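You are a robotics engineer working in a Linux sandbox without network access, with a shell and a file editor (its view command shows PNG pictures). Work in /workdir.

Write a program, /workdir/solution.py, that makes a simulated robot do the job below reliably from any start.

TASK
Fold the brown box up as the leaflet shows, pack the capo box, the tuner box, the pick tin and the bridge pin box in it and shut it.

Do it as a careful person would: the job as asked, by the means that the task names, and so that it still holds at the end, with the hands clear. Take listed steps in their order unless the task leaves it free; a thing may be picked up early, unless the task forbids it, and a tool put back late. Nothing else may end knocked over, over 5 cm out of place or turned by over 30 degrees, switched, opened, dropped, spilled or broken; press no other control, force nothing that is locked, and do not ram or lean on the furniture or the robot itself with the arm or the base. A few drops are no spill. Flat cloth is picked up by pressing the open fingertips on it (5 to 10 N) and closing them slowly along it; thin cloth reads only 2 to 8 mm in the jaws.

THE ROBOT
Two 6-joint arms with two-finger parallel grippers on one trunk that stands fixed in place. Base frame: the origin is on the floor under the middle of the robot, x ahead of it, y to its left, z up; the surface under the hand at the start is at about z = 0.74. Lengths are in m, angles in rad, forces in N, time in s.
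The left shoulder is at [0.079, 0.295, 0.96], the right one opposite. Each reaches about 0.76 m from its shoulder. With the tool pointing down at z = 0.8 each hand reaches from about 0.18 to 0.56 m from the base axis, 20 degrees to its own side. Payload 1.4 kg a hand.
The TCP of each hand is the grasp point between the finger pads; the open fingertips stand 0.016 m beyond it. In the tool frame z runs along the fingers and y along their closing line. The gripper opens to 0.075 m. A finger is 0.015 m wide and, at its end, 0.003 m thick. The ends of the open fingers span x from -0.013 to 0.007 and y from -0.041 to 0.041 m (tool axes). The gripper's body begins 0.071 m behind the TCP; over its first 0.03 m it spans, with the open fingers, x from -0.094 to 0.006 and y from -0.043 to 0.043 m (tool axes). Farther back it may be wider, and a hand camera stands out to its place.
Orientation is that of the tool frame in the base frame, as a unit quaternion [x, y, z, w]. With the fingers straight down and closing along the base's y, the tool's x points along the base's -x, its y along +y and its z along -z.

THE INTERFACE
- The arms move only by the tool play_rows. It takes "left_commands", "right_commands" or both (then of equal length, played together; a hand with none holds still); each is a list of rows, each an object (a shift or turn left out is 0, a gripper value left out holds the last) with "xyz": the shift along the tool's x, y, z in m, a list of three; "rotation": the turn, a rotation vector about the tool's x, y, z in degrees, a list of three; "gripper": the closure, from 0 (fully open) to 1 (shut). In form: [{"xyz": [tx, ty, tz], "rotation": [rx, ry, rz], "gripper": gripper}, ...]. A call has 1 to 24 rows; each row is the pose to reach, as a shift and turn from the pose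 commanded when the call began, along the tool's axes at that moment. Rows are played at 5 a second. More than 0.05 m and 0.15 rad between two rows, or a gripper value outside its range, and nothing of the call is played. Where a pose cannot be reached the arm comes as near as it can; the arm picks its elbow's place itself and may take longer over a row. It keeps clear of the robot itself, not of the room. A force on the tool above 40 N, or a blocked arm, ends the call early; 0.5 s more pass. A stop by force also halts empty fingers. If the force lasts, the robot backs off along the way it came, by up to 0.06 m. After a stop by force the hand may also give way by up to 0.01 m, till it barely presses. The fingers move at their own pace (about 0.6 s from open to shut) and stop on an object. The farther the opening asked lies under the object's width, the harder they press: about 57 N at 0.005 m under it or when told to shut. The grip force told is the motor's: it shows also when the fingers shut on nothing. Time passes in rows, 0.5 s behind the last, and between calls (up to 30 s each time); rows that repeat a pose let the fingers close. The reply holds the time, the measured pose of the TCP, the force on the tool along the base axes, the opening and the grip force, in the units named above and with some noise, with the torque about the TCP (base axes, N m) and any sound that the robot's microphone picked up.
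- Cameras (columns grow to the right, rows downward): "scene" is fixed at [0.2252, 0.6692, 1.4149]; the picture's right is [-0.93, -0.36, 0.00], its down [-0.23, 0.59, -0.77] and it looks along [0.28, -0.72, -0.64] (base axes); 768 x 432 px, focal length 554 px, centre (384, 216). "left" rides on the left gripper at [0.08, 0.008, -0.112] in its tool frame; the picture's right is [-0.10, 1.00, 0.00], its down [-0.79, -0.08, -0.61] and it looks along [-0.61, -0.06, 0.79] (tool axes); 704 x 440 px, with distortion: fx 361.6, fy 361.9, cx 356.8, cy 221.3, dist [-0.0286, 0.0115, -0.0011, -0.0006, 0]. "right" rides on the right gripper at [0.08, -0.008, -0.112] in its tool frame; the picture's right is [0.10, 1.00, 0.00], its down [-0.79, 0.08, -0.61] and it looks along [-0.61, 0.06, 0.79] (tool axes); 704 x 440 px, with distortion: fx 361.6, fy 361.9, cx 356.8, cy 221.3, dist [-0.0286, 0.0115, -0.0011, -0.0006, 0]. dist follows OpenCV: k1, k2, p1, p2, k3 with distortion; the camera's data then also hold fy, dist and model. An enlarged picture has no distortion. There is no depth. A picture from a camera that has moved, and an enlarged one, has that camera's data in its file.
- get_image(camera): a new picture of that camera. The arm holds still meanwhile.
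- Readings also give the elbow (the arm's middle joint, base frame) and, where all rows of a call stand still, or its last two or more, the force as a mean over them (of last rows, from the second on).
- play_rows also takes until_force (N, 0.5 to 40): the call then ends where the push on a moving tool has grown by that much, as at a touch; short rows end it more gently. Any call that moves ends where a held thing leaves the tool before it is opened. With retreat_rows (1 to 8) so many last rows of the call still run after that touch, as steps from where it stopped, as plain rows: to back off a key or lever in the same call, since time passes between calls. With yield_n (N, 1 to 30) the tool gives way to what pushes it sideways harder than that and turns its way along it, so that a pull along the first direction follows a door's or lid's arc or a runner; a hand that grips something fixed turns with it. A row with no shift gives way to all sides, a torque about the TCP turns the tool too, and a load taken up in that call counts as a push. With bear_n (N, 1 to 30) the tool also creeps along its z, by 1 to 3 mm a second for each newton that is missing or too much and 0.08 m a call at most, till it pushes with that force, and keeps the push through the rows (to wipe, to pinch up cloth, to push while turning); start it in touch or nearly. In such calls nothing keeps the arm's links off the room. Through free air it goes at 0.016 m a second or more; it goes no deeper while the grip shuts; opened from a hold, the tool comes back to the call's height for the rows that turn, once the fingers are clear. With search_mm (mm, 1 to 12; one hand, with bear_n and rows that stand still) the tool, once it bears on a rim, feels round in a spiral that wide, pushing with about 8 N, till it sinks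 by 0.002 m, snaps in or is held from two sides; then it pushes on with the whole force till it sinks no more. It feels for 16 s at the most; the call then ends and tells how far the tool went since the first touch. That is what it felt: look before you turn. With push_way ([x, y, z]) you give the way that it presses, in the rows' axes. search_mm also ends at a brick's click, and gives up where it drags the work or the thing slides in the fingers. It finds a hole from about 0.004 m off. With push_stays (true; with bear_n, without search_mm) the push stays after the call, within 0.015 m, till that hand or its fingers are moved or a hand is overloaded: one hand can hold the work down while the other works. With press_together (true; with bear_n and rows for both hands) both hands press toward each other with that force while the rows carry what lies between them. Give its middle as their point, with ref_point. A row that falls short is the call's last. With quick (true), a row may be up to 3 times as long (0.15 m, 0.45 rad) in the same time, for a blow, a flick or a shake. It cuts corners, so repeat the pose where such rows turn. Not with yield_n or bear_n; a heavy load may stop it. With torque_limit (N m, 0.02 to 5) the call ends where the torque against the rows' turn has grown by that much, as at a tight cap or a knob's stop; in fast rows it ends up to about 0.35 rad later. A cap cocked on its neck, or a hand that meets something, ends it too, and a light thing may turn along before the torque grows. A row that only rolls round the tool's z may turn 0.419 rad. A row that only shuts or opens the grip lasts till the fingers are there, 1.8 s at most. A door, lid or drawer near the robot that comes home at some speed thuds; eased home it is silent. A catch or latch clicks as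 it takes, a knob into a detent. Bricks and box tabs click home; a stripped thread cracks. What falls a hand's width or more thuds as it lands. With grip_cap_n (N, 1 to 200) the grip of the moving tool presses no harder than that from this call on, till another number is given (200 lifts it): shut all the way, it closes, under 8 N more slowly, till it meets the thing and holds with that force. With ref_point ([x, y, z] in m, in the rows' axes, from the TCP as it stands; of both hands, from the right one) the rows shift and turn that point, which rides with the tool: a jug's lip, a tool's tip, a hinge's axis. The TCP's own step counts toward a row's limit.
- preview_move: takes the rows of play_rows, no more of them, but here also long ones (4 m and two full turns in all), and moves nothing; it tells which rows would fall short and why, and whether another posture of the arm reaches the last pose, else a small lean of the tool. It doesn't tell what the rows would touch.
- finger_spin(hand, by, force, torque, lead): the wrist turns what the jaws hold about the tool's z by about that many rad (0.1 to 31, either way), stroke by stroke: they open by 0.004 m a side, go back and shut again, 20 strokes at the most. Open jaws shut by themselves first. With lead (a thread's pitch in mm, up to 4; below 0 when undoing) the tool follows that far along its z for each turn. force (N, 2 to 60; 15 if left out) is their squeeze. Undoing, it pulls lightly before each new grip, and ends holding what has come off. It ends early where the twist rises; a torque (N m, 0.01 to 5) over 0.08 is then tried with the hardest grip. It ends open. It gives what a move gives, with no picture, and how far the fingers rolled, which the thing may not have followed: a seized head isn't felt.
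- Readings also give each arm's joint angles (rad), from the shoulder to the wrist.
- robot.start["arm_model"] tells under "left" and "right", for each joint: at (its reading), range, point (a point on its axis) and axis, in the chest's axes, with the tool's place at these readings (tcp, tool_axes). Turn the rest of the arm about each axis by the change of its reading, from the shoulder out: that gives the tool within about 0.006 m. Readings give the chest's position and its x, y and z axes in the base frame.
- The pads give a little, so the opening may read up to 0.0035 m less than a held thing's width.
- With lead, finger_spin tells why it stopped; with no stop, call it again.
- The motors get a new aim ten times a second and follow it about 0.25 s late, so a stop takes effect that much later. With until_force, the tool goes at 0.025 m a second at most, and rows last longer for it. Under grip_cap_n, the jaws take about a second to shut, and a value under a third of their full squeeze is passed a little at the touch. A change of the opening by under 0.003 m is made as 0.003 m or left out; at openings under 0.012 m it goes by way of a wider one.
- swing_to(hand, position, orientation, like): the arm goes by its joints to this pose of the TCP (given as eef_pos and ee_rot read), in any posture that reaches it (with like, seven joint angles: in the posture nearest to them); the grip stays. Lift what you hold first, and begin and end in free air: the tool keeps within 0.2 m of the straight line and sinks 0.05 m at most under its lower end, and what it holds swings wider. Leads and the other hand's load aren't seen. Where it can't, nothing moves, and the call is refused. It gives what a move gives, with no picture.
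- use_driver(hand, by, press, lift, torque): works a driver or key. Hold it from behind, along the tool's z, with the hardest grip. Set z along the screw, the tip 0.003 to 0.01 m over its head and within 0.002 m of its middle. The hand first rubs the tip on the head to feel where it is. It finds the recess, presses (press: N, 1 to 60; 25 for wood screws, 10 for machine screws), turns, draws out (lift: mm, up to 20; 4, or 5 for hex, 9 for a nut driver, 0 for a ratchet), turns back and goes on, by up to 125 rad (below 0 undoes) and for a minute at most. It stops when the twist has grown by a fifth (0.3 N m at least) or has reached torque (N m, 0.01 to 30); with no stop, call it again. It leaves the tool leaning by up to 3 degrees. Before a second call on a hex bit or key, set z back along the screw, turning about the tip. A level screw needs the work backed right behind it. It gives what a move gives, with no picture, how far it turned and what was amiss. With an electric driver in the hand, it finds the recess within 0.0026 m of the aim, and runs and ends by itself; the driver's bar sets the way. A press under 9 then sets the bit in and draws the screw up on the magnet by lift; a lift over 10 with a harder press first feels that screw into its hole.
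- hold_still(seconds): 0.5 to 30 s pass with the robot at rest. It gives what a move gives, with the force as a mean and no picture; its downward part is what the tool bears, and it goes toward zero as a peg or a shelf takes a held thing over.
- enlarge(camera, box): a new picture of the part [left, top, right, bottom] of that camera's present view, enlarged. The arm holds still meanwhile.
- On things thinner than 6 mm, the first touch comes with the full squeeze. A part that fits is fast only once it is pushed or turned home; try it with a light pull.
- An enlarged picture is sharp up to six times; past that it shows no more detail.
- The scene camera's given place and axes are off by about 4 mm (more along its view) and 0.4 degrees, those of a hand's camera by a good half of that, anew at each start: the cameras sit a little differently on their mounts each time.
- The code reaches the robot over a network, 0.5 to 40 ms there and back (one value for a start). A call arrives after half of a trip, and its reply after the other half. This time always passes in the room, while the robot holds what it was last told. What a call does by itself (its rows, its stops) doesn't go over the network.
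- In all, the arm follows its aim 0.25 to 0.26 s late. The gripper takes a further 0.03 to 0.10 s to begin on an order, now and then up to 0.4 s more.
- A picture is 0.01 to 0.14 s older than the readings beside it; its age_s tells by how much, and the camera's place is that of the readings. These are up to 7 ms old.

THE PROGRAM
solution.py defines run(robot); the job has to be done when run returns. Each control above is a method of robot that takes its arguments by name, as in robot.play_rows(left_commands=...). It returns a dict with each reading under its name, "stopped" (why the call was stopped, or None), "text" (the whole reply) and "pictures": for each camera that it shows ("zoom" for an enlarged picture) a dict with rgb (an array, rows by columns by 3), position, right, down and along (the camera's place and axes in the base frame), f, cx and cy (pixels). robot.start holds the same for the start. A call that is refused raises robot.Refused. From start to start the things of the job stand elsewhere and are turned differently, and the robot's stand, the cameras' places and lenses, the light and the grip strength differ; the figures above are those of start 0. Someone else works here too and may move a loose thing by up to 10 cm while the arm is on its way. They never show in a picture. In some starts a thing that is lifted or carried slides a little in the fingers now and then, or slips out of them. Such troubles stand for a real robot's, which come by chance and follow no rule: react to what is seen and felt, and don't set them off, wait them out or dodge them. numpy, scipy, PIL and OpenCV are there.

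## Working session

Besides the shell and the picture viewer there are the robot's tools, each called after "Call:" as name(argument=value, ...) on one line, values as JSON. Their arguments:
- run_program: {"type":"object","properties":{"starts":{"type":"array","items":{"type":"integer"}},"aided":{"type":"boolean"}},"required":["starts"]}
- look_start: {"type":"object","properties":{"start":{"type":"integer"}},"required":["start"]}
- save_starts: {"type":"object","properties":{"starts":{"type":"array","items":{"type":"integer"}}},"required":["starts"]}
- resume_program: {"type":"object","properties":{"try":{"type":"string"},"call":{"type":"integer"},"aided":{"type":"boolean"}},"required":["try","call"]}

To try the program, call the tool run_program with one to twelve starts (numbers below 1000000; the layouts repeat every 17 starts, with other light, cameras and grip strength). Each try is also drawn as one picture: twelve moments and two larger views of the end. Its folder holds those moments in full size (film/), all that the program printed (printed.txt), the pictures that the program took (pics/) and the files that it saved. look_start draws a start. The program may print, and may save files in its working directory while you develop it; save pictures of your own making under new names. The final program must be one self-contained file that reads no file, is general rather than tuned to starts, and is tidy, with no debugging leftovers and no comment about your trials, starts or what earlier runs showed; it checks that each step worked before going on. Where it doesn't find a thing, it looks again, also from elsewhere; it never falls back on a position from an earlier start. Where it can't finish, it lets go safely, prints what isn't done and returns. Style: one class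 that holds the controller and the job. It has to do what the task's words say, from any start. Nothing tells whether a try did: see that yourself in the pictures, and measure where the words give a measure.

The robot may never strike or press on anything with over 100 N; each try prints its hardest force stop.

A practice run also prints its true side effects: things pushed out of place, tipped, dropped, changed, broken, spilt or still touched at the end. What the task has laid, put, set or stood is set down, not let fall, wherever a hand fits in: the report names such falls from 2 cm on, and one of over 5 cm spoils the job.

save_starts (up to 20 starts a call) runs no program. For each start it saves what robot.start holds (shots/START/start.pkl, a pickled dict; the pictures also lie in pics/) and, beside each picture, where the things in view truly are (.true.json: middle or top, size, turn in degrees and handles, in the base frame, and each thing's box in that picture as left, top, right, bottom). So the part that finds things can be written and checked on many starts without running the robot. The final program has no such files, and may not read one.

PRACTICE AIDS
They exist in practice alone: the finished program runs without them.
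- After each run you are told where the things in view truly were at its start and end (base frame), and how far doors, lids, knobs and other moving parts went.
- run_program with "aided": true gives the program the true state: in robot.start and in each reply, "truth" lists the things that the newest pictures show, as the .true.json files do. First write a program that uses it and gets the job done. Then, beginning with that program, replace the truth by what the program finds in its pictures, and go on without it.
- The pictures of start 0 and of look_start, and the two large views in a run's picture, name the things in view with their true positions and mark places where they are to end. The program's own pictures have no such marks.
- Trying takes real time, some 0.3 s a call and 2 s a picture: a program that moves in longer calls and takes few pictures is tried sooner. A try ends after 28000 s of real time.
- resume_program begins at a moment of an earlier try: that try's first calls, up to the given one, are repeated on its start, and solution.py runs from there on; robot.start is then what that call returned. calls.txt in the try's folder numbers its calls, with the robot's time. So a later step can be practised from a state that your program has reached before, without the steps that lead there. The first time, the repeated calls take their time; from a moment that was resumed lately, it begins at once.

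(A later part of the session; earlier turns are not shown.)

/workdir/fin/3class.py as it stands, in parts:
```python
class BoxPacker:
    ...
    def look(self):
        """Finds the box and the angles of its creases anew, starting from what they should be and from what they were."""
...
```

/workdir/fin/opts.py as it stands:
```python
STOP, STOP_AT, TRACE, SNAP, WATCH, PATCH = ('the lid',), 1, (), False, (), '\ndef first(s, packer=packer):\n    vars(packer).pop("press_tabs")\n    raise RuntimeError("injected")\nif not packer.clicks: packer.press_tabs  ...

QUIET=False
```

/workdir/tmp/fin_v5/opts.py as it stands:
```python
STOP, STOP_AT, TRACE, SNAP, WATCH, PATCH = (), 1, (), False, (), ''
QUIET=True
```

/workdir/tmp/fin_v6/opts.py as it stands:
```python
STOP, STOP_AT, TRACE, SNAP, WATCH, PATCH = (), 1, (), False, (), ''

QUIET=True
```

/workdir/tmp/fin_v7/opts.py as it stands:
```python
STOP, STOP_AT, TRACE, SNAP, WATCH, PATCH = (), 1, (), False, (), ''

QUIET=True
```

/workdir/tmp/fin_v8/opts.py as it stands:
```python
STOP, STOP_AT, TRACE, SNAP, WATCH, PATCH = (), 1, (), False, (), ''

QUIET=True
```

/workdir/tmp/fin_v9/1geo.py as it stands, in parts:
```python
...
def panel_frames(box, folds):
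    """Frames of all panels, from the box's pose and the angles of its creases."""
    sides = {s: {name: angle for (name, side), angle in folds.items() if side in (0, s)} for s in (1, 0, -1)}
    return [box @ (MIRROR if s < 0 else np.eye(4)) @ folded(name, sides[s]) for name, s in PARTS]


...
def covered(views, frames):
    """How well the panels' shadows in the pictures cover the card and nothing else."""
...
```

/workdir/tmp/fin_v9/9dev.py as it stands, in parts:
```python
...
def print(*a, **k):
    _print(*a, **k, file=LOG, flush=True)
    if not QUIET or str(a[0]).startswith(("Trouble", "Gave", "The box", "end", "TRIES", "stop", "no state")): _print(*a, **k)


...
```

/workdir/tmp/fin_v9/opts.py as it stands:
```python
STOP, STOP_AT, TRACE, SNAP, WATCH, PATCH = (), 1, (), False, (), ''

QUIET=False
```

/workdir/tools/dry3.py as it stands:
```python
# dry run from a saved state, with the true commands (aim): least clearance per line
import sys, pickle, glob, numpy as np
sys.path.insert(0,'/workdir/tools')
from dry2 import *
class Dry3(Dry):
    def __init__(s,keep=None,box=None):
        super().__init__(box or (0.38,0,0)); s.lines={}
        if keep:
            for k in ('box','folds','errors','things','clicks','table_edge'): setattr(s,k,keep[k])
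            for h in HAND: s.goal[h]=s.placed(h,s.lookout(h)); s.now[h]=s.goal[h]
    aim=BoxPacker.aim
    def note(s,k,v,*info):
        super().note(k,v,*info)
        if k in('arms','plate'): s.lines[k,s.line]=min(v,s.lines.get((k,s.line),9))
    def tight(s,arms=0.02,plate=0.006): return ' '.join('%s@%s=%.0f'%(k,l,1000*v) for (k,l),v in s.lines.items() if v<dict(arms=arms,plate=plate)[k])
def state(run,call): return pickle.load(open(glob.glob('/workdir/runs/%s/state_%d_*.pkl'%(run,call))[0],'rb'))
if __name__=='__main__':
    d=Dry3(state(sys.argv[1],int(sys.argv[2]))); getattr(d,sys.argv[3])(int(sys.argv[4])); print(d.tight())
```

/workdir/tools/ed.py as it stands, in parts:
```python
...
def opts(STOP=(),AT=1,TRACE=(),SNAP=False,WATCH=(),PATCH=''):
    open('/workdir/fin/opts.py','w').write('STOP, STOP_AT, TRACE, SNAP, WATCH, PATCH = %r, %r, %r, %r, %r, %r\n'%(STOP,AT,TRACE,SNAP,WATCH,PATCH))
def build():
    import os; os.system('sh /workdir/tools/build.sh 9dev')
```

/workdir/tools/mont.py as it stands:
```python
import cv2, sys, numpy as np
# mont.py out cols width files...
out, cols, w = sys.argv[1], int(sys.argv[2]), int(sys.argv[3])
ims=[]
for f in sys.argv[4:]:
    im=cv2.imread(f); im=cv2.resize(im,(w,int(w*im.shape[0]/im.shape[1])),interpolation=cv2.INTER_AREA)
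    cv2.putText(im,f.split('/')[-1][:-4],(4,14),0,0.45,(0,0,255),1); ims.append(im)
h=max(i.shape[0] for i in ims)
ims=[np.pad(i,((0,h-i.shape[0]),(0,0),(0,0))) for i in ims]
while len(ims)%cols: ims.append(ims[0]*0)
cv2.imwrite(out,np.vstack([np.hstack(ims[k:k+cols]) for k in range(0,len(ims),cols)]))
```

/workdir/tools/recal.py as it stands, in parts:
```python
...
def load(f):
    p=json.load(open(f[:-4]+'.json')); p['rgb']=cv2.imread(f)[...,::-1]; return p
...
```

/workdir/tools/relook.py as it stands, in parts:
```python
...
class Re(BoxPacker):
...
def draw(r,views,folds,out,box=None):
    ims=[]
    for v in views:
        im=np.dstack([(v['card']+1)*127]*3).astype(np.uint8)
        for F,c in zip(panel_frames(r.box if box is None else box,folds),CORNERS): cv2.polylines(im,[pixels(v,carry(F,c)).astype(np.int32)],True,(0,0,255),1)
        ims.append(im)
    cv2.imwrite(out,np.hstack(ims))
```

```bash
cd /workdir && sed -n 701,960p fin/3class.py
```

```text
        size, own, slots = self.things[name][1], THINGS[name][3], []
        for row, side, flip in [(row, side, flip) for row in ROWS for side in (s, -s) for flip in (90, -90)]:
            slot = self.box @ pose(np.array([row, side * (68 - size[0] / 2), 2 * HALF]) / 1000, rot("z", flip))
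            shared = self.shared_ground(name, slot, size)
            slots.append((shared, moved(slot, z=18 * (shared > 300)), 0.15 * (row != own) + 0.1 * (side != s)))
        return [(slot, cost) for shared, slot, cost in slots if shared < 150 + min(slot[0] for slot in slots)]

    def shared_ground(self, name, place, size):
        """How much (mm2) of a thing's ground at this place other things cover too."""
        return sum(cv2.intersectConvexConvex(*(hull(block(*thing)[:, :2] * 1000) for thing in ((place, size), other)))[0]
                   for key, other in self.things.items() if key != name)

    def edges(self):
        return np.vstack([carry(frame, edge[::2]) for frame, (edge, _) in zip(panel_frames(self.box, self.folds), RIMS)])

    def card_between(self, t, gap):
        """Whether jaws at this pose would close on an edge of the box."""
        x, y, z = 1000 * carry(inv(t), self.edges()).T
        return np.any((abs(y) < gap / 2 + 4) & (z < 15) & (x < 9) & (x > np.interp(-z, -FINGER[:, 0], FINGER[:, 1]) - 3))

    def in_the_way(self, s, t, gap):
        """How deep (mm) an arm with its tool at this pose would reach into the edges of the box's panels."""
        points, (ends, radii) = self.edges()[:, None], shell(s, joints_for(s, t)[0], gap)
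        start, way = ends[:, 0], ends[:, 1] - ends[:, 0]
        share = np.clip(((points - start) * way).sum(2) / (way * way).sum(1), 0, 1)
        return max(0, 1000 * (radii - np.linalg.norm(points - start - share[..., None] * way, axis=2)).max() - 2)

    def crowding(self, s, name, t, gap):
        """What speaks against a hand at this pose by a thing: the box, and whatever else stands round the thing."""
        (place, size), points = self.things[name], carry(t, hand_points(gap))
        points = points[(points[:, 2] < TABLE + 0.075) & (abs(carry(inv(place), points)[:, :2]) > np.add(size[:2], 8) / 2000).any(1)]
        return 0.003 * cluttered(self.views, points).sum() + 0.025 * self.in_the_way(s, t, gap + 15)

    def plan(self, s, name):
        """The best way to take a thing and set it in, if there is one: the tool's pose on the thing, the width held, the thing's place to be."""
        (place, size), plans, slots = self.things[name], [], self.slots(s, name)
        tilts = range(0, 21 if place[2, 2] > 0.9 else 41, 5)
        for quarter, tilt in [(quarter, tilt) for quarter in range(4) for tilt in tilts if size[1 - quarter % 2] < 64]:
            width = size[1 - quarter % 2]
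            hold = at((0, 0, size[2] / 2 + tilt / 18), rot("z", 90 * quarter) @ lean(0, tilt), (0.0005, 0, 0.009))
            take = place @ hold
            reach = ease(s, take, moved(take, z=40), drawn_back(take, 70))
            if reach > 0 and not self.card_between(take, width + 14):
                cost = self.crowding(s, name, take, width + 14) + 0.08 * (quarter % 2) + tilt / 1000
                for slot, against_it in slots:
                    margin = min(reach, ease(s, slot @ hold, moved(slot @ hold, z=60)))
                    if margin > 0 and (quarter % 2 == 0 or self.local(s, slot)[0, 3] < 0):  # a crosswise hand has no room next to the lid
                        plans.append((margin - cost - against_it - 0.004 * self.in_the_way(s, slot @ hold, width + 5), hold, width, slot))
        for merit, hold, width, slot in sorted(plans, key=lambda plan: -plan[0]):
            take, put = self.local(s, place @ hold), self.local(s, slot @ hold)
            if merit > -0.12 * self.tries.count(self.tries[-1]) and self.reaches(s, [drawn_back(take, 70), take, *self.route(s, take, put), put]):
                return hold, width, slot

    def route(self, s, take, put):
        """Poses that lift a thing, carry it low round the box's corner, turn it beside the box and bring it over its place."""
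        spin = (joints_for(s, self.placed(s, put))[0] - joints_for(s, self.placed(s, take))[0]) @ (-1, 0, 0, 0, 0, 1)
        angle = rotvec(put[:3, :3] @ take[:3, :3].T)[2]
        angle += 2 * np.pi * np.round((spin - angle) / (2 * np.pi))
        if take[1, 3] < 0.1 and abs(angle) < 2:
            return [moved(take, z=58), moved(put, z=58)]
        lift = moved(take, z=58 if take[1, 3] < 0.1 else 30)
        corner, beside = moved(lift, v=max(0, 165 - 1000 * take[1, 3]))[:3, 3], np.array([-0.015, 0.175, put[2, 3] + 0.03])
        low = [pose(corner + min(1, share) * (beside - corner), turn((0, 0, max(0, share - 0.5) * angle)) @ take[:3, :3]) for share in np.linspace(0, 1.5, 7)]
        return [lift, *low, moved(low[-1], z=28), moved(put, z=58)]

    def draw_near(self, s, name):
        """Slides a thing toward the room beside the box: with the fingertips behind it where they fit, else pressing on its top."""
        (place, size), options = self.things[name], []
        corners = 1000 * block(self.local(s, place), size)
        middle = corners.mean(0) * (1, 1, 0)
        if abs(middle[0]) < 70 and middle[1] < 87:
            raise RuntimeError(f"the {name} cannot be taken as it lies in the box")
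        way = (np.array([0, 185, 0]) - middle) * (middle[1] > 130, 1, 0)
        far, way = np.clip(np.linalg.norm(way), 30, 80), way / np.linalg.norm(way)
        for behind, z, force in ((20 - ((corners - middle) @ way).min(), 7, 0), (8, size[2], 5)):
            start, end = middle - behind * way + (0, 0, z), middle + (far - max(behind - 20, 8)) * way + (0, 0, z)
            shoulder = 1000 * self.local(s, pose((0.06, 0.3 * s, 0)))[:2, 3] - start[:2]
            u, v = shoulder / np.linalg.norm(shoulder) * np.interp(np.linalg.norm(shoulder), (400, 680), (5, 48))
            front = -u - np.interp(carry(self.placed(s, pose(start / 1000)), (0, 0, 0))[0], (BODY, BODY + 0.09), (28, 0))
            for spin in range(-90, 121, 30):
                path = [at(spot, lean(v, front, spin)) for spot in (start + (0, 0, 60), *np.linspace(start, end, 7), end + (0, 0, 60))]
                poses = [self.placed(s, t) for t in path]
                if carry(poses[1], hand_points(0)[-30:])[:, 2].min() > TABLE + 0.03:
                    options.append((max(self.crowding(s, name, t, 0) for t in poses) + 0.03 * force - ease(s, *poses) - spin / 2000, force, path))
        for _, force, path in sorted(options, key=lambda option: option[0]):
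            if self.reaches(s, path):
                self.travel(s, to(path[0], gap=0))
                self.move(s, [moved(path[1], z=18)])
                self.settle(s)
                self.move(s, [to(path[1], (0, 0, -force)), to(), path[-2], to(), to(moved(path[-2], *-4 * way), SLACK), path[-1]], step=10)
                self.things[name] = pose(self.box[:3, :3] @ (far * way * (1, s, 0) / 1000)) @ place, size
                return
        raise RuntimeError(f"the {name} is out of reach")

    def pack(self, name):
        """Takes a thing, carries it low to the box, sets it down on the floor and looks that it lies there."""
        s = self.find(name)
        if self.packed(name):
            return
        plan = self.plan(s, name)
        if not plan:
            return self.draw_near(s, name)
        (hold, width, slot), before = plan, self.things[name][0]
        self.travel(s, drawn_back(self.local(s, before @ hold), 70))
        misfit, place, size = find_thing(self.view(s), name, before[2, 2] < 0.9)
        clear = misfit < (2.5 if before[2, 2] > 0.9 else 3.5)
        if clear:
            self.things[name] = place @ pose(r=rot("z", 180 * (place[:3, 0] @ before[:3, 0] < 0))), size
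        (place, size), wary = self.things[name], self.tries.count(self.tries[-1]) % 2
        if wary and not clear or max(abs(place_of(inv(before) @ place)) / (0.018, 0.018, 15)) > 1:
            raise RuntimeError(f"the {name} is not where it was")
        take, put = self.local(s, place @ hold), self.local(s, slot @ hold)
        self.move(s, [to(drawn_back(take, 28), gap=width + 14)], step=20)
        self.settle(s)
        if wary and matches(self.view(s), name, [place], size)[0] < 0.55:
            raise RuntimeError(f"the {name} is not between the fingers")
        self.move(s, [take], step=10, rest=1)
        self.grip(s, name, width, force=25)
        self.lifted = {s: take}
        lift, *route = self.route(s, take, put)
        self.move(s, [lift])
        self.holds(s, name, width)
        self.move(s, route, step=22, swing=0.12)
        self.settle(s)
        self.lifted = {s: put}
        self.holds(s, name, width)
        slides = np.outer(np.arange(-36, 37, 2), np.cross(self.tool(s)[:3, 1], (0, 0, 1)))  # how it may have slid in the jaws
        shares = matches(self.view(s), name, [moved(self.tool(s) @ inv(hold), *slide) for slide in slides], size)
        if shares.max() > 0.65:
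            put = self.lifted[s] = self.local(s, moved(slot, *-slides[shares.argmax()]) @ hold)
            self.move(s, [moved(put, z=58)])
        self.move(s, [moved(put, z=10), to(put, (0, 0, -1.5))], step=10, rest=1)
        self.lifted = {}
        self.move(s, [to(push=SLACK), to(gap=width + 6), to(), to(), drawn_back(put, 25), moved(drawn_back(put, 25), z=70)], step=12)
        self.things[name] = slot, size
        self.inspect(s)

    def inspect(self, s):
        """Looks into the box; what is neither seen there nor covered is not packed."""
        self.travel(s, to(at((0, 30, 135), lean(0, 8, 90)), gap=OPEN))
        view = self.view(s)
        for name in [name for name in self.things if self.packed(name)]:
            misfit, place, size = find_thing(view, name, True)
            if misfit < 8:
                self.things[name] = place, size
            elif self.shared_ground(name, *self.things[name]) < 300:
                del self.things[name]

    def packed(self, name):
        """Whether a thing lies in the box, clear of tuck, wings and lid; what juts out at the back, the back wall will push in."""
        if name not in self.things:
            return False
        corners = 1000 * carry(inv(self.box), block(*self.things[name]))
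        return bool(np.all((corners > (-55, -80, -9)) & (corners < (64 + 8 * self.tries.count(f"packing the {name}"), 80, 42))))

    # -------------------------------------------------------------------------------------- the job
    def tray_steps(self):
        """Steps in their order: name, whether it is seen to be done, the creases that it works, and the way to do it."""
        fold, s = self.fold, self.nearer_hand()
        flat = max(fold("side", 1), fold("side", -1)) < 9
        first = s if flat else max(HAND, key=lambda hand: fold("side", hand))
        rolled, ears = self.clicks > 0 or fold("front") > 75 and fold("top") + fold("inner") > 115, "side fear bear"
        yield "drawing the blank out", not flat or self.under_body() < 0, "", self.slide_blank, self.under_body() + 10
        for hand in (first, -first):
            name = f"the {HAND[hand]} side"  # a wall that went far enough has bent its ears back
            firm = abs(fold("fear", hand)) + abs(fold("bear", hand)) > 36 or self.tries.count(name) > 1
            yield name, rolled or firm and fold("side", hand) > 68, ears, self.fold_side, hand
        yield "placing the box", rolled or self.placed_well("placing the box"), "side", self.shift, s
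        for hand in (-first, first):
            yield f"the {HAND[hand]} ears", rolled or min(fold("fear", hand), fold("bear", hand), fold("side", hand) - 12) > 68, ears, self.fold_ears, hand
        yield "creasing the ends", rolled or (fold("top") + fold("inner") > 45 and fold("front") > 13), "side back front top inner", self.crease_ends, s
        yield "the front wall", rolled, "front top inner", self.roll_front, -s
        yield "the tabs", self.clicks > 0 or self.runs.count("the tabs") > 2, "front top inner", self.latch, -s

    def lid_steps(self):
        fold, s = self.fold, self.nearer_hand()
        yield "placing the tray", self.placed_well("placing the tray"), "", self.shift, s
        yield "the lid", fold("back") > 30 and fold("lid") > 28, "back lid", self.raise_lid, -s
        for hand in HAND:
            name = f"the {HAND[hand]} wing"
            yield name, fold("wing", hand) > 84 or self.runs.count(name) > 2, "back lid wing", self.fold_wing, hand
        yield "the tuck", fold("tuck") > 32 or self.runs.count("the tuck") > 1, "back lid tuck", self.fold_tuck, -s
        yield "squaring the front wall", "squaring the front wall" in self.tries[-1:], "", self.square_front, s

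    def packing_steps(self):
        yield "placing the open box", self.things or self.placed_well("placing the open box"), "", self.shift, self.nearer_hand()
        for name in sorted(THINGS, key=lambda thing: self.tries.count(f"packing the {thing}") // 3):
            yield f"packing the {name}", self.packed(name), "back lid", self.pack, name

    def shutting_steps(self):
        back, lid, s = self.fold("back"), self.fold("lid"), self.nearer_hand()
        down, failures, anew = back > 80 and back + lid > 166, self.tries.count("shutting the lid"), self.tries.count("the tuck anew")
        yield "placing the full box", down or self.placed_well("placing the full box", 30), "", self.shift, s
        yield "the tuck anew", down or anew >= (failures if self.fold("tuck") < 30 else failures // 3), "back lid", self.fold_tuck, -s
        yield "the front wall anew", down or self.tries.count("the front wall anew") >= anew, "", self.square_front, s
        yield "shutting the lid", down, "back lid wing tuck", self.shut, -s
        yield "pressing the lid home", back + lid > 175, "back lid", self.press_lid, s

    def nearer_hand(self):
        return 1 if self.box[1, 3] > 0 else -1

    def placed_well(self, name, gain=12):
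        """Whether another place would be little better; the more so if the box has just been placed."""
        return self.station()[1] < (120 if name in self.tries[-1:] else 40 if name in self.tries else gain)

    def again(self):
        """Whether the present step has been tried before."""
        return self.tries[-1] in self.tries[:-1]

    def attempt(self, name, step, *arguments):
        """Runs a step; on trouble both hands let go."""
        try:
            step(*arguments)
            self.runs.append(name)
            return True
        except RuntimeError as trouble:
            print(f"Trouble with {name}: {trouble}")
            self.let_go()
            return False

    def insist(self, name, step):
        if not any(self.attempt(name, step) for _ in range(3)):
            raise RuntimeError(f"{name} failed again and again")

    def work(self):
        """Goes through the stages; within each it always does the first step that is not seen to be done."""
        self.insist("looking at the box", self.look)
        while self.stages:
            todo = [step for step in getattr(self, self.stages[0])() if not step[1]]
            if not todo:
                self.stages.pop(0)
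                continue
            name, _, creases, step, argument = todo[0]
            if self.tries.count(name) > 7:
                raise RuntimeError(f"{name} failed again and again")
            if self.tries.count(name) % 4 > 1 and step in (self.crease_ends, self.roll_front, self.raise_lid, self.fold_tuck, self.shut):
                argument = -argument  # the hands swap their parts
            self.tries.append(name)
            self.worked = creases.split()
            self.attempt(name, step, argument)
            self.insist("looking at the box", self.look)

    def run(self):
        try:
            self.insist("the calibration", self.calibrate)
            self.work()
            print("The box is folded, packed and shut.")
        except RuntimeError as trouble:
            print(f"Gave up: {trouble}. Not done:", ", ".join(step[0] for stage in self.stages for step in getattr(self, stage)() if not step[1]))


def run(robot):
    BoxPacker(robot).run()
```

```bash
cd /workdir && cat fin/9dev.py
```

```text
# ================================================================================ development wrapper
import glob, pickle, time as _time, traceback
QUIET, STATE = False, None
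exec(open("/workdir/fin/opts.py").read())
NAMES = {"left side": ("side", 1), "right side": ("side", -1), "left front ear": ("fear", 1), "right front ear": ("fear", -1),
         "left back ear": ("bear", 1), "right back ear": ("bear", -1), "front wall": ("front", 0), "wall top": ("top", 0),
         "inner wall": ("inner", 0), "back wall": ("back", 0), "lid": ("lid", 0), "left lid wing": ("wing", 1), "right lid wing": ("wing", -1),
         "lid flap": ("tuck", 0)}


LOG, _print = open("log.txt", "w"), print


def print(*a, **k):
    _print(*a, **k, file=LOG, flush=True)
    if not QUIET or str(a[0]).startswith(("Trouble", "Gave", "The box", "end", "TRIES", "stop", "no state")): _print(*a, **k)


def short(c):
    return {1: "L", -1: "R", 0: ""}[c[1]] + c[0]


_matches = matches


def matches(view, name, places, size):
    shares = _matches(view, name, places, size)
    if len(places) > 1: print("   slid", name, "share %.2f" % shares.max(), 2 * shares.argmax() - 36)
    else: print("   under", name, "%.2f" % shares[0])
    return shares


_fitted, SHARES = fitted, []


def fitted(*a):
    r = _fitted(*a)
    SHARES.append("%d/%d" % (r[2][0].sum(), r[2][1].sum()))
    return r


class Dev(BoxPacker):
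    calls, trace, truths, troubles = 0, False, {}, ()

    def call(self, control, **arguments):
        self.calls += 1
        reply = super().call(control, **arguments)
        for line in reply["text"].split("\n"):
            if "heard" in line or "short by" in line and control != "preview_move": print("   >> call %d t=%.1f" % (self.calls, reply["time"]), line[:150])
        if reply["stopped"]: print("   >> call %d t=%.1f stopped:" % (self.calls, reply["time"]), reply["stopped"][:110])
        return reply

    def truth(self):
        out = {}
        for t in self.last.get("truth") or []:
            n = t["name"]
            if n == "brown box": out["box"] = np.array([*t["centre"], (t["yaw"] + 90 + 90) % 180 - 90, t["tilt"]])
            elif n.startswith("brown box") and "now" in t: out[NAMES.get(n[10:], (n[10:], 0))] = t["now"]
            elif n in THINGS: out[n] = np.array([*t["centre"], t["yaw"], t["tilt"]])
            if n == "brown box lid": lid = t
        if ("lid", 0) in out and ("back", 0) not in out and "box" in out:
            b = np.arange(-5, 95, 0.5)
            u, z = 1000 * carry(inv(lying(*out["box"][[0, 1, 3]])), lid["centre"])[::2]
            out["back", 0] = b[np.argmin(abs(69 + 1.4j + 45 * np.exp(1j * np.radians(b)) + 63 * np.exp(1j * np.radians(b + lid["now"])) - u - 1j * z))]
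        return out

    def state(self, label=""):
        T = self.truth()
        b = T.get("box")
        print(label, "c%d t=%.0f" % (self.calls, self.last["time"]), "" if b is None else "box %.0f %.0f z%.0f yaw %.0f tilt %.0f" % (*(1000 * b[:3]), *b[3:]),
              " ".join("%s=%.0f" % (short(c), T[c]) for c in T if isinstance(c, tuple) and abs(T[c]) > 1.5 and (not WATCH or c[0] in WATCH)))

    def tell(self, s):
        t = self.local(s, self.tool(s))
        return "%s tip %s err %s gap %.1f" % (HAND[s][0], (carry(t, TIP) * 1000).round(0), ((carry(t, TIP) - carry(self.here(s), TIP)) * 1000).round(0), self.opening(s))

    def move(self, s, mine, others=(), **options):
        super().move(s, mine, others, **options)
        if self.trace:
            line = traceback.extract_stack()[-2]
            self.state("  %s:%d" % (line.name, line.lineno))
            print("        ", self.tell(1), "|", self.tell(-1))
            if SNAP and line.name != "travel": self.zoom()

    def grip(self, s, what=None, *a, **k):
        if what == "inner wall":
            for t in self.last.get("truth") or []:
                if t["name"] == "brown box inner wall":
                    self.state("   arch: inner wall in the jaws %s" % (1000 * carry(inv(self.tool(s)), t["centre"]) * (1, s, 1)).round(0))
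        super().grip(s, what, *a, **k)

    def zoom(self, w=300):
        c = self.scene
        d = carry(self.box, (0.02, 0, 0.03)) - c["position"]; z = d @ c["along"]
        x, y = c["cx"] + c["f"] * (d @ c["right"]) / z, c["cy"] + c["f"] * (d @ c["down"]) / z
        x, y = np.clip(x, w / 2, 768 - w / 2), np.clip(y, w * .28, 432 - w * .28)
        self.calls += 1
        self.robot.enlarge(camera="scene", box=[int(x - w / 2), int(y - w * .28), int(x + w / 2), int(y + w * .28)])

    def calibrate(self):
        t0 = _time.process_time()
        super().calibrate()
        print("calibrated t=%.0f cpu %.1f" % (self.last["time"], _time.process_time() - t0), "box", (place_of(self.box) * (1000, 1000, 1)).round(1))
        for s in HAND:
            e = self.errors[s]
            print("  ", HAND[s], np.degrees(e[:6]).round(1), (1000 * e[6:9]).round(1), np.degrees(e[9:12]).round(2), (1000 * e[12:]).round(1))

    def look(self):
        keep = {k: v for k, v in vars(self).items() if k not in ("robot", "views", "last", "trace")}
        keep["last"] = {k: v for k, v in self.last.items() if k != "pictures"}
        pickle.dump(keep, open("state_%d_%.2f.pkl" % (self.calls, self.last["time"]), "wb"))
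        resume, t0 = self.calls, _time.process_time()
        SHARES.clear()
        try: super().look()
        except RuntimeError:
            print("   look failed", *SHARES); raise
        T = self.truth()
        text = " ".join("%s=%.0f%s" % (short(c), self.folds[c], "(%.0f)" % T[c] if c in T and abs(T[c] - self.folds[c]) > 3 else "")
                        for c in CREASES if abs(self.folds[c]) > 3 or abs(T.get(c, 0)) > 3)
        p = place_of(self.box) * (1000, 1000, 1)
        off = "" if "box" not in T else " off %.0f %.0f %.0f" % tuple(p - T["box"][[0, 1, 3]] * (1000, 1000, 1))
        text = " ".join("%s=%.0f%s" % (short(c), self.folds[c], "(%.0f)" % T[c] if c in T and abs(T[c] - self.folds[c]) > 2 else "")
                        for c in CREASES if (c[0] in self.worked and max(abs(self.folds[c]), abs(T.get(c, 0))) > 3) or abs(T.get(c, self.folds[c]) - self.folds[c]) > 10)
        print("  look[%d] t=%.0f box %.0f %.0f %.0f%s %s" % (resume, self.last["time"], *p, off, text), *SHARES)

    def find(self, name):
        s = super().find(name)
        T, p = self.truth().get(name), self.things[name]
        print("   found", HAND[s], (place_of(p[0]) * (1000, 1000, 1)).round(0), p[1], "true", None if T is None else (T * (1000, 1000, 1000, 1, 1)).round(0))
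        return s

    def plan(self, s, name):
        c = self.calls
        result = super().plan(s, name)
        hold, width, slot = result or (None,) * 3
        print("   previews", self.calls - c)
        if hold is not None: print("   plan", "width", width, "tool z", hold[:3, 2].round(2), "slot", (place_of(inv(self.box) @ slot) * (1000, 1000, 1)).round(0), "z %.0f" % (1000 * (slot[2, 3] - TABLE)))
        return result

    def inspect(self, s):
        super().inspect(s)
        T = self.truth()
        for name in THINGS:
            if name in self.things or name in T:
                est = (place_of(inv(self.box) @ self.things[name][0]) * (1000, 1000, 1)).round(0) if name in self.things else None
                true = None
                if name in T and "box" in T:
                    true = np.r_[1000 * carry(inv(lying(*T["box"][[0, 1, 3]])), T[name][:3]), (T[name][3] - T["box"][3]) % 180, T[name][4]].round(0)
                if self.packed(name) or (true is not None and abs(true[1]) < 90): print("   inspect", name, est, self.packed(name), "true", true)

    def attempt(self, name, step, *arguments):
        if name.startswith("looking"): return super().attempt(name, step)
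        if any(name.startswith(k) and max(1, self.tries.count(name)) >= (STOP[k] if isinstance(STOP, dict) else STOP_AT) for k in STOP): raise SystemExit("stop before " + name)
        print("== %s %s" % (name, "" if not arguments or isinstance(arguments[0], str) else "%+.0f" % arguments[0]))
        self.trace = any(name.startswith(t) for t in TRACE)
        result = super().attempt(name, step, *arguments)
        if not result: self.troubles += (name,)
        self.trace = False
        return result

    def run(self):
        if self.robot.start["time"] < 0.5:
            self.scene = {k: v for k, v in self.robot.start["pictures"]["scene"].items() if k != "rgb"}
            return super().run()
        try:
            self.work()
            print("The box is folded, packed and shut.")
        except RuntimeError as trouble:
            print("Gave up:", trouble)


def run(robot):
    np.set_printoptions(suppress=True, linewidth=200)
    if robot.start["time"] < 0.5:
        packer = Dev(robot)
    else:
        for f in sorted(glob.glob("/workdir/runs/%s/state_%s_*.pkl" % (STATE or ("*", "[0-9]*"))), reverse=True):
            if STATE:
                keep = pickle.load(open(f, "rb")); break
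            if abs(float(f.split("_")[-1][:-4]) - robot.start["time"]) > 1.5: continue
            keep = pickle.load(open(f, "rb"))
            if np.allclose(keep["last"]["left_joint angles"], robot.start["left_joint angles"], atol=0.012) and np.allclose(keep["last"]["right_joint angles"], robot.start["right_joint angles"], atol=0.012):
                print("state", f[14:]); break
        else:
            for camera in ("left", "right", "scene"): robot.get_image(camera=camera)
            robot.enlarge(camera="scene", box=[250, 0, 650, 225])
            return print("no state for", robot.start["text"][:1500])
        packer = Dev.__new__(Dev)
        vars(packer).update(keep, robot=robot, views=[])
        packer.last = {**keep["last"], **robot.start}
        vars(packer).pop("trace", None)
        vars(packer).setdefault("runs", [])
        if isinstance(packer.tries, dict): packer.tries, packer.lifted = [k for k, v in packer.tries.items() for _ in range(v)], {}
        if "seen" not in keep:
            older = [g for g in glob.glob(f.rsplit("/", 1)[0] + "/state_*") if int(g.split("_")[-2]) < int(f.split("_")[-2])]
            packer.seen = np.array(list((pickle.load(open(max(older, key=lambda g: int(g.split("_")[-2])), "rb")) if older else keep)["folds"].values()))
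        if "stages" not in keep: packer.stages, packer.worked = ["tray_steps", "lid_steps", "packing_steps", "shutting_steps"], {c[0] for c in packer.worked}
    try:
        exec(PATCH, {**globals(), "packer": packer, "robot": robot})
        packer.run()
    except SystemExit as e:
        print(e)
    packer.state("end")
    print("TRIES", {k: packer.tries.count(k) for k in packer.tries if packer.tries.count(k) > 1}, "troubles", packer.troubles)
    LOG.close()
```

```bash
cd /workdir && grep -n "look\[" runs/166_start131/log.txt | head -60; df -h /workdir | tail -1
```

```text
5:  look[46] t=81 box 353 -98 -13 off -3 7 1  430/489
7:  look[69] t=136 box 355 -95 -12 off -3 8 2 Lside=10 Rside=91 Rfear=-42 Rbear=-41 506/566
9:  look[88] t=171 box 354 -95 -12 off -4 8 2 Lside=95(91) Rside=91(89) Lfear=-42 Rfear=-41 Lbear=-43 Rbear=-42 579/640
11:  look[97] t=186 box 390 -40 -4 off -6 8 2 Lside=95(91) Rside=93(89) 621/637
13:  look[110] t=218 box 391 -39 -4 off -5 9 2 Lside=95(91) Rside=98(92) Lfear=-40 Rfear=79(81) Lbear=-44 Rbear=85 597/615
15:  look[123] t=251 box 390 -39 -5 off -6 8 1 Lside=97(92) Rside=98(92) Lfear=88(84) Rfear=78(81) Lbear=88 Rbear=85 597/603
18:  look[140] t=290 box 406 -34 -5 off -4 8 1 front=28 top=11(1) inner=54(59) back=11 Lside=94(89) Rside=95(88) 538/674
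22:  look[172] t=342 box 408 -29 -5 off -5 8 1 front=90 top=81 inner=97(99) 608/716
24:  look[181] t=355 box 384 -31 -1 off -5 7 1  708/781
26:  look[197] t=385 box 386 -31 -1 off -4 8 2 back=37 lid=51 589/614
30:  look[228] t=427 box 393 -26 -1 off -4 7 2 back=44 lid=46 Lwing=95(92) 599/625
32:  look[255] t=463 box 395 -33 -0 off -4 8 2 back=42 lid=46 Lwing=95(88) Rwing=95(88) 671/693
34:  look[267] t=486 box 399 -33 -1 off -5 8 1 back=44 lid=41 tuck=51 666/694
36:  look[277] t=504 box 400 -33 -1 off -4 8 1 top=74(84) 662/690
44:  look[307] t=546 box 400 -33 -1 off -3 8 1 top=74(84) back=42 lid=40 655/679
53:  look[338] t=584 box 400 -33 -1 off -3 8 1 top=74(84) back=42 lid=40 673/696
63:  look[369] t=628 box 400 -33 -1 off -3 8 1 top=74(84) back=42 lid=40 653/663
74:  look[399] t=663 box 399 -33 -1 off -4 8 1 top=73(84) back=41 lid=40 661/684
76:  look[427] t=702 box 396 -36 -1 off -4 8 1 top=73(84) back=89 lid=91(94) tuck=88 Lwing=91(88) Rwing=95(88) 682/688
/dev/vda        252G  7.9G   74G  10% /
```

```bash
cd /workdir && cp -r fin tmp/fin_v10 && python3 - <<'E'
import sys; sys.path.insert(0,'/workdir/tools')
from ed import *
opts(PATCH='''
def once(self, s, orig=BoxPacker.guide_tuck):
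    orig(self, s)
    BoxPacker.guide_tuck = orig
    raise RuntimeError("injected")
BoxPacker.guide_tuck = once
''')
open('/workdir/fin/opts.py','a').write('QUIET=False\n')
build()
E
```

```text
(no output)
```

Call:
resume_program(try="166_start131", call=399, aided=true)

```text
start 131: the program ran to its end; ended at 788 s after 84 calls; force stops 0; side effects: none; picture: runs/170_start131/film.png
truly, at the start (base frame, m): brown box middle [0.356, -0.105, 0.741], turned -104.0 degrees; capo box middle [0.281, 0.127, 0.749], turned 48.0 degrees; brown box inside top [0.357, -0.106, 0.743], turned -104.0 degrees; tuner box middle [0.546, -0.325, 0.749], turned -154.0 degrees; pick tin middle [0.37, 0.141, 0.748], turned 20.0 degrees; bridge pin box middle [0.361, -0.372, 0.748], turned -145.0 degrees; brown box left front ear middle [0.292, 0.024, 0.741], turned to -0.0 degrees (shut 90.0, open 0.0); brown box right back ear middle [0.417, -0.234, 0.741], turned to 0.0 degrees (shut 90.0, open 0.0); brown box right side middle [0.328, -0.211, 0.741], turned to 0.0 degrees (shut 90.0, open 0.0); brown box wall top middle [0.242, -0.076, 0.741], turned to -0.0 degrees (shut 90.0, open 0.0); brown box front wall middle [0.267, -0.082, 0.741], turned to -0.0 degrees (shut 90.0, open 0.0); brown box left side middle [0.383, 0.0, 0.741], turned to 0.0 degrees (shut 90.0, open 0.0); brown box inner wall middle [0.217, -0.07, 0.741], turned to 0.0 degrees (shut 90.0, open 0.0); brown box right lid wing middle [0.506, -0.246, 0.741], turned to 0.0 degrees (shut 90.0, open 0.0); brown box back wall middle [0.445, -0.128, 0.741], turned to -0.0 degrees (shut 90.0, open 0.0); brown box right front ear middle [0.237, -0.187, 0.741], turned to -0.0 degrees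 (shut 90.0, open 0.0)
truly, at the end (base frame, m): brown box middle [0.396, -0.043, 0.741], turned -86.0 degrees; brown box right side middle [0.401, -0.129, 0.764], turned to 89.7 degrees (shut 90.0, open 0.0); brown box right lid wing middle [0.406, -0.125, 0.767], turned to 87.6 degrees (shut 90.0, open 0.0); brown box left lid wing middle [0.395, 0.04, 0.767], turned to 88.4 degrees (shut 90.0, open 0.0); brown box left side middle [0.39, 0.044, 0.764], turned to 89.8 degrees (shut 90.0, open 0.0); brown box right front ear middle [0.333, -0.105, 0.764], turned to 89.6 degrees (shut 90.0, open 0.0); brown box wall top middle [0.33, -0.047, 0.787], turned to 83.7 degrees (shut 90.0, open 0.0); brown box lid middle [0.403, -0.042, 0.783], turned to 95.3 degrees (shut 90.0, open 0.0); brown box inner wall middle [0.333, -0.047, 0.765], turned to 95.8 degrees (shut 90.0, open 0.0); brown box front wall middle [0.326, -0.047, 0.764], turned to 89.4 degrees (shut 90.0, open 0.0); brown box lid flap middle [0.338, -0.046, 0.762], turned to 83.7 degrees (shut 90.0, open 0.0); brown box back wall middle [0.466, -0.038, 0.764], turned to 87.4 degrees (shut 90.0, open 0.0); fret brush middle [0.492, 0.267, 0.76], turned -6.0 degrees; graphite bottle middle [0.562, 0.247, 0.769], turned -90.0 degrees; power plug middle [0.41, -0.441, 0.746], turned -90.0 degrees; fretboard oil bottle middle [0.562, 0.307, 0.779], turned -90.0 degrees
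truly, parts that move: brown box left front ear turns from 90 (shut) to 0 (open) degrees: -0 at the start, -0 to 90.8 on the way, 89.6 at the end; brown box right back ear turns from 90 (shut) to 0 (open) degrees: 0 at the start, 0 to 89.4 on the way, 89.4 at the end; brown box right side turns from 90 (shut) to 0 (open) degrees: 0 at the start, 0 to 89.7 on the way, 89.7 at the end; brown box wall top turns from 90 (shut) to 0 (open) degrees: -0 at the start, -0 to 85.7 on the way, 83.7 at the end; brown box front wall turns from 90 (shut) to 0 (open) degrees: -0 at the start, -0 to 90.7 on the way, 89.4 at the end; brown box left side turns from 90 (shut) to 0 (open) degrees: 0 at the start, 0 to 90.1 on the way, 89.8 at the end; brown box inner wall turns from 90 (shut) to 0 (open) degrees: 0 at the start, 0 to 104 on the way, 95.8 at the end; brown box right lid wing turns from 90 (shut) to 0 (open) degrees: 0 at the start, -0.3 to 163 on the way, 87.6 at the end
state 166_start131/state_399_659.60.pkl
  look[399] t=663 box 399 -34 -1 off -4 7 1 top=72(84) back=41 lid=41 625/656
== shutting the lid +1
Trouble with shutting the lid: injected
  look[432] t=706 box 396 -34 0 off -5 9 1 top=70(84) back=88 lid=50(83) tuck=23(92) Lwing=93(88) Rwing=96(88) 600/694
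== the tuck anew +1
Trouble with the tuck anew: the front wall is not in the right hand
  look[445] t=734 box 401 -34 2 off -4 9 2 top=70(82) back=90 lid=44(96) 563/616
== the front wall anew -1
  look[457] t=753 box 401 -34 2 off -4 8 2 top=69(86) lid=45(96) 593/684
== shutting the lid +1
  look[480] t=788 box 392 -33 5 off -4 10 1 top=68(84) back=89 lid=102(95) tuck=88 Lwing=89 Rwing=96(88) 534/548
The box is folded, packed and shut.
end c483 t=788 box 396 -43 z741 yaw 4 tilt 0 Rside=90 Rwing=88 Lwing=88 Lside=90 Rfear=90 top=84 Lbear=89 lid=95 Rbear=89 inner=96 front=89 back=88
TRIES {'shutting the lid': 2} troubles ('shutting the lid', 'the tuck anew')
```

```bash
cd /workdir && ls runs/170_start131/pics | head -40; ls runs/170_start131; ls tools; grep -n "get_image" runs/170_start131/calls.txt | tail -12
```

```text
451_right.json
451_right.png
453_left.json
453_left.png
454_right.json
454_right.png
487_left.json
487_left.png
488_right.json
488_right.png
501_left.json
501_left.png
502_right.json
502_right.png
514_left.json
514_left.png
515_right.json
515_right.png
537_left.json
537_left.png
538_right.json
538_right.png
calls.txt
film
film.png
log.txt
pics
printed.txt
solution.py
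state_399_659.60.pkl
state_432_704.60.pkl
state_445_731.30.pkl
state_457_750.80.pkl
state_480_785.00.pkl
build.sh
cal0.py
calfit.py
calfit2.py
clearfit.py
dry.py
dry2.py
dry3.py
dry4.py
dry5.py
dryall.py
ed.py
end.py
flatfit.py
folds.py
grip.py
lagfit.py
lastin.py
lay.py
leaf.py
lib.py
map.py
mk.sh
mont.py
recal.py
relook.py
show.sh
th2.py
top.py
394:394 652.1 s get_image
399:399 659.6 s get_image
401:401 662.7 s get_image
402:402 662.8 s get_image
434:434 706.6 s get_image
435:435 706.7 s get_image
447:447 733.5 s get_image
448:448 733.6 s get_image
459:459 753.1 s get_image
460:460 753.2 s get_image
482:482 788.3 s get_image
483:483 788.4 s get_image
```

```bash
cd /workdir && cat tools/relook.py; P=runs/170_start131/pics; python3 tools/mont.py tmp/m170.png 2 700 $P/487_left.png $P/488_right.png $P/514_left.png $P/515_right.png
```

```text
# replay a look offline: relook(run, call, leftpic, rightpic)
import sys,json,glob,pickle,cv2,numpy as np
sys.path.insert(0,'/workdir/tools')
from dry3 import *
np.set_printoptions(suppress=True,precision=1,linewidth=200)
def pic(f):
    p=json.load(open(f[:-4]+'.json')); p['rgb']=cv2.imread(f)[...,::-1]; return p
class Re(BoxPacker):
    def __init__(s,keep,files,gaps=(0,0)):
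        vars(s).update(keep); s.pics={HAND[h]:pic(f) for h,f in zip((1,-1),files)}; s.last=dict(s.last); s.n=0
        for h,g in zip((1,-1),gaps):
            q=joints_for(h,camera_pose(s.pics[HAND[h]])@inv(s.mount[h]))[0]
            s.last[HAND[h]+'_joint angles']=np.insert(q,2,0); s.last[HAND[h]+'_finger_gap']=g/1000; s.command[h]=links(h,q)[-1]
    def travel(s,*a):
        s.n+=1
        if s.n>1: raise RuntimeError('second look')
    def call(s,c,camera=None): return {'pictures':s.pics}
def draw(r,views,folds,out,box=None):
    ims=[]
    for v in views:
        im=np.dstack([(v['card']+1)*127]*3).astype(np.uint8)
        for F,c in zip(panel_frames(r.box if box is None else box,folds),CORNERS): cv2.polylines(im,[pixels(v,carry(F,c)).astype(np.int32)],True,(0,0,255),1)
        ims.append(im)
    cv2.imwrite(out,np.hstack(ims))
```

View /workdir/tmp/m170.png

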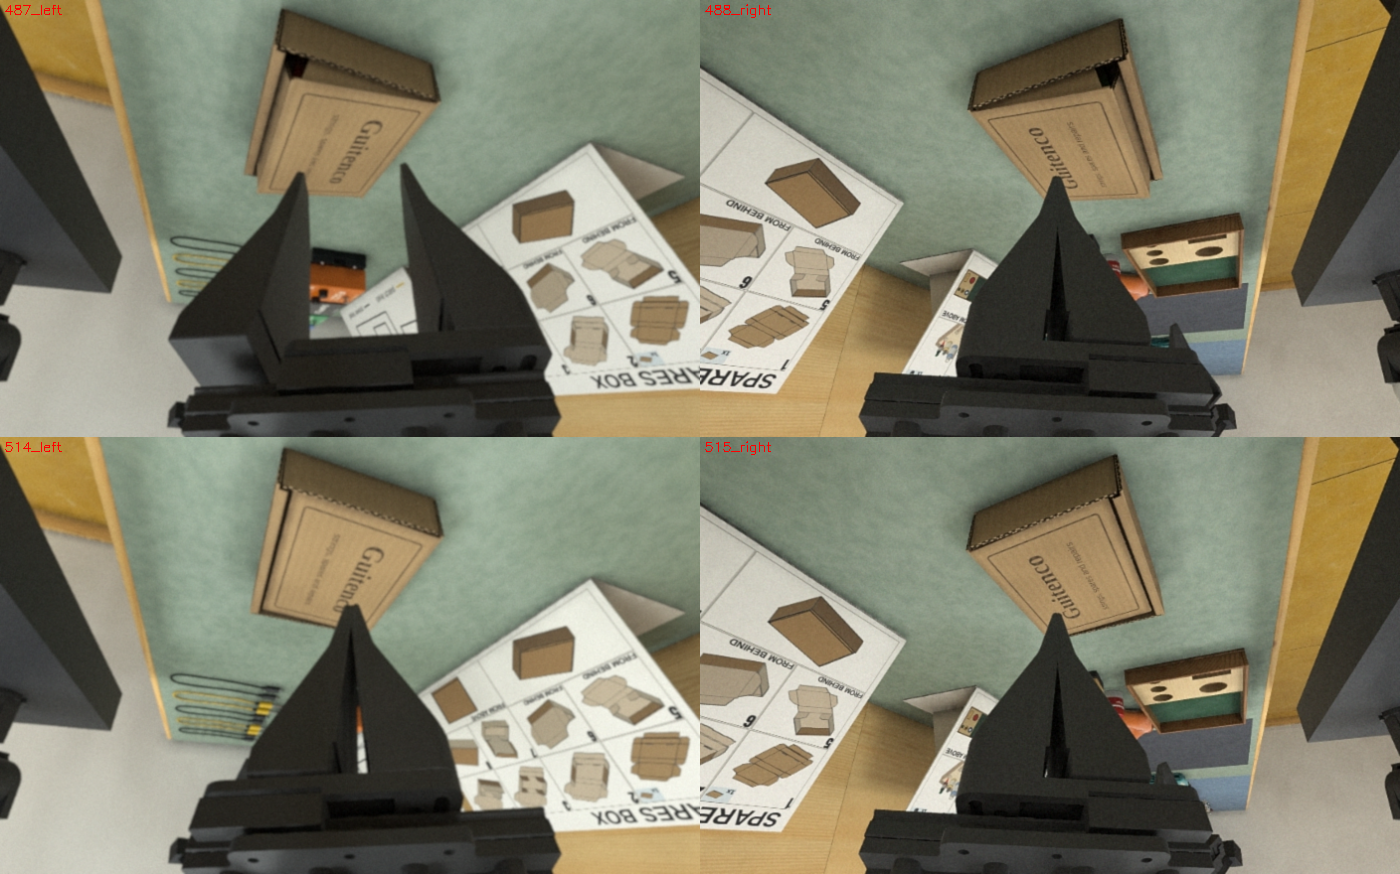

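```bash
cd /workdir && cat tools/dry3.py | head -20; cat > tmp/t1.py <<'E'
import sys; sys.path.insert(0,'/workdir/tools')
from relook import *
R='/workdir/runs/170_start131/'
keep=pickle.load(open(R+'state_432_704.60.pkl','rb'))
r=Re(keep,[R+'pics/487_left.png',R+'pics/488_right.png'],(45,0))
print({k:round(v) for k,v in r.folds.items()}, r.worked)
r.look()
print({k:round(v) for k,v in r.folds.items()})
draw(r,r.views,r.folds,'/workdir/tmp/d1.png')
f=dict(r.folds)
for lid in (45,50,60,70,80,85,90):
    for tuck in (23,50,90):
        f['lid',0]=lid; f['tuck',0]=tuck
        print(lid,tuck,round(covered(r.views,panel_frames(r.box,f))),end=' | ')
    print()
E
python3 tmp/t1.py
```

```text
# dry run from a saved state, with the true commands (aim): least clearance per line
import sys, pickle, glob, numpy as np
sys.path.insert(0,'/workdir/tools')
from dry2 import *
class Dry3(Dry):
    def __init__(s,keep=None,box=None):
        super().__init__(box or (0.38,0,0)); s.lines={}
        if keep:
            for k in ('box','folds','errors','things','clicks','table_edge'): setattr(s,k,keep[k])
            for h in HAND: s.goal[h]=s.placed(h,s.lookout(h)); s.now[h]=s.goal[h]
    aim=BoxPacker.aim
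    def note(s,k,v,*info):
        super().note(k,v,*info)
        if k in('arms','plate'): s.lines[k,s.line]=min(v,s.lines.get((k,s.line),9))
    def tight(s,arms=0.02,plate=0.006): return ' '.join('%s@%s=%.0f'%(k,l,1000*v) for (k,l),v in s.lines.items() if v<dict(arms=arms,plate=plate)[k])
def state(run,call): return pickle.load(open(glob.glob('/workdir/runs/%s/state_%d_*.pkl'%(run,call))[0],'rb'))
if __name__=='__main__':
    d=Dry3(state(sys.argv[1],int(sys.argv[2]))); getattr(d,sys.argv[3])(int(sys.argv[4])); print(d.tight())
{('front', 0): 88, ('top', 0): 72, ('inner', 0): 97, ('back', 0): 41, ('lid', 0): 41, ('tuck', 0): 51, ('side', 1): 95, ('side', -1): 93, ('fear', 1): 87, ('fear', -1): 87, ('bear', 1): 88, ('bear', -1): 85, ('wing', 1): 93, ('wing', -1): 96} ['back', 'lid', 'wing', 'tuck']
{('front', 0): 87, ('top', 0): 70, ('inner', 0): 97, ('back', 0): 88, ('lid', 0): 55, ('tuck', 0): 17, ('side', 1): 95, ('side', -1): 94, ('fear', 1): 87, ('fear', -1): 87, ('bear', 1): 88, ('bear', -1): 85, ('wing', 1): 93, ('wing', -1): 96}
45 23 10490 | 45 50 10462 | 45 90 10374 | 
50 23 10560 | 50 50 10496 | 50 90 10447 | 
60 23 10278 | 60 50 10345 | 60 90 10630 | 
70 23 10097 | 70 50 10414 | 70 90 10864 | 
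80 23 10099 | 80 50 10568 | 80 90 11112 | 
85 23 10036 | 85 50 10552 | 85 90 11093 | 
90 23 9948 | 90 50 10497 | 90 90 10982 | 
```

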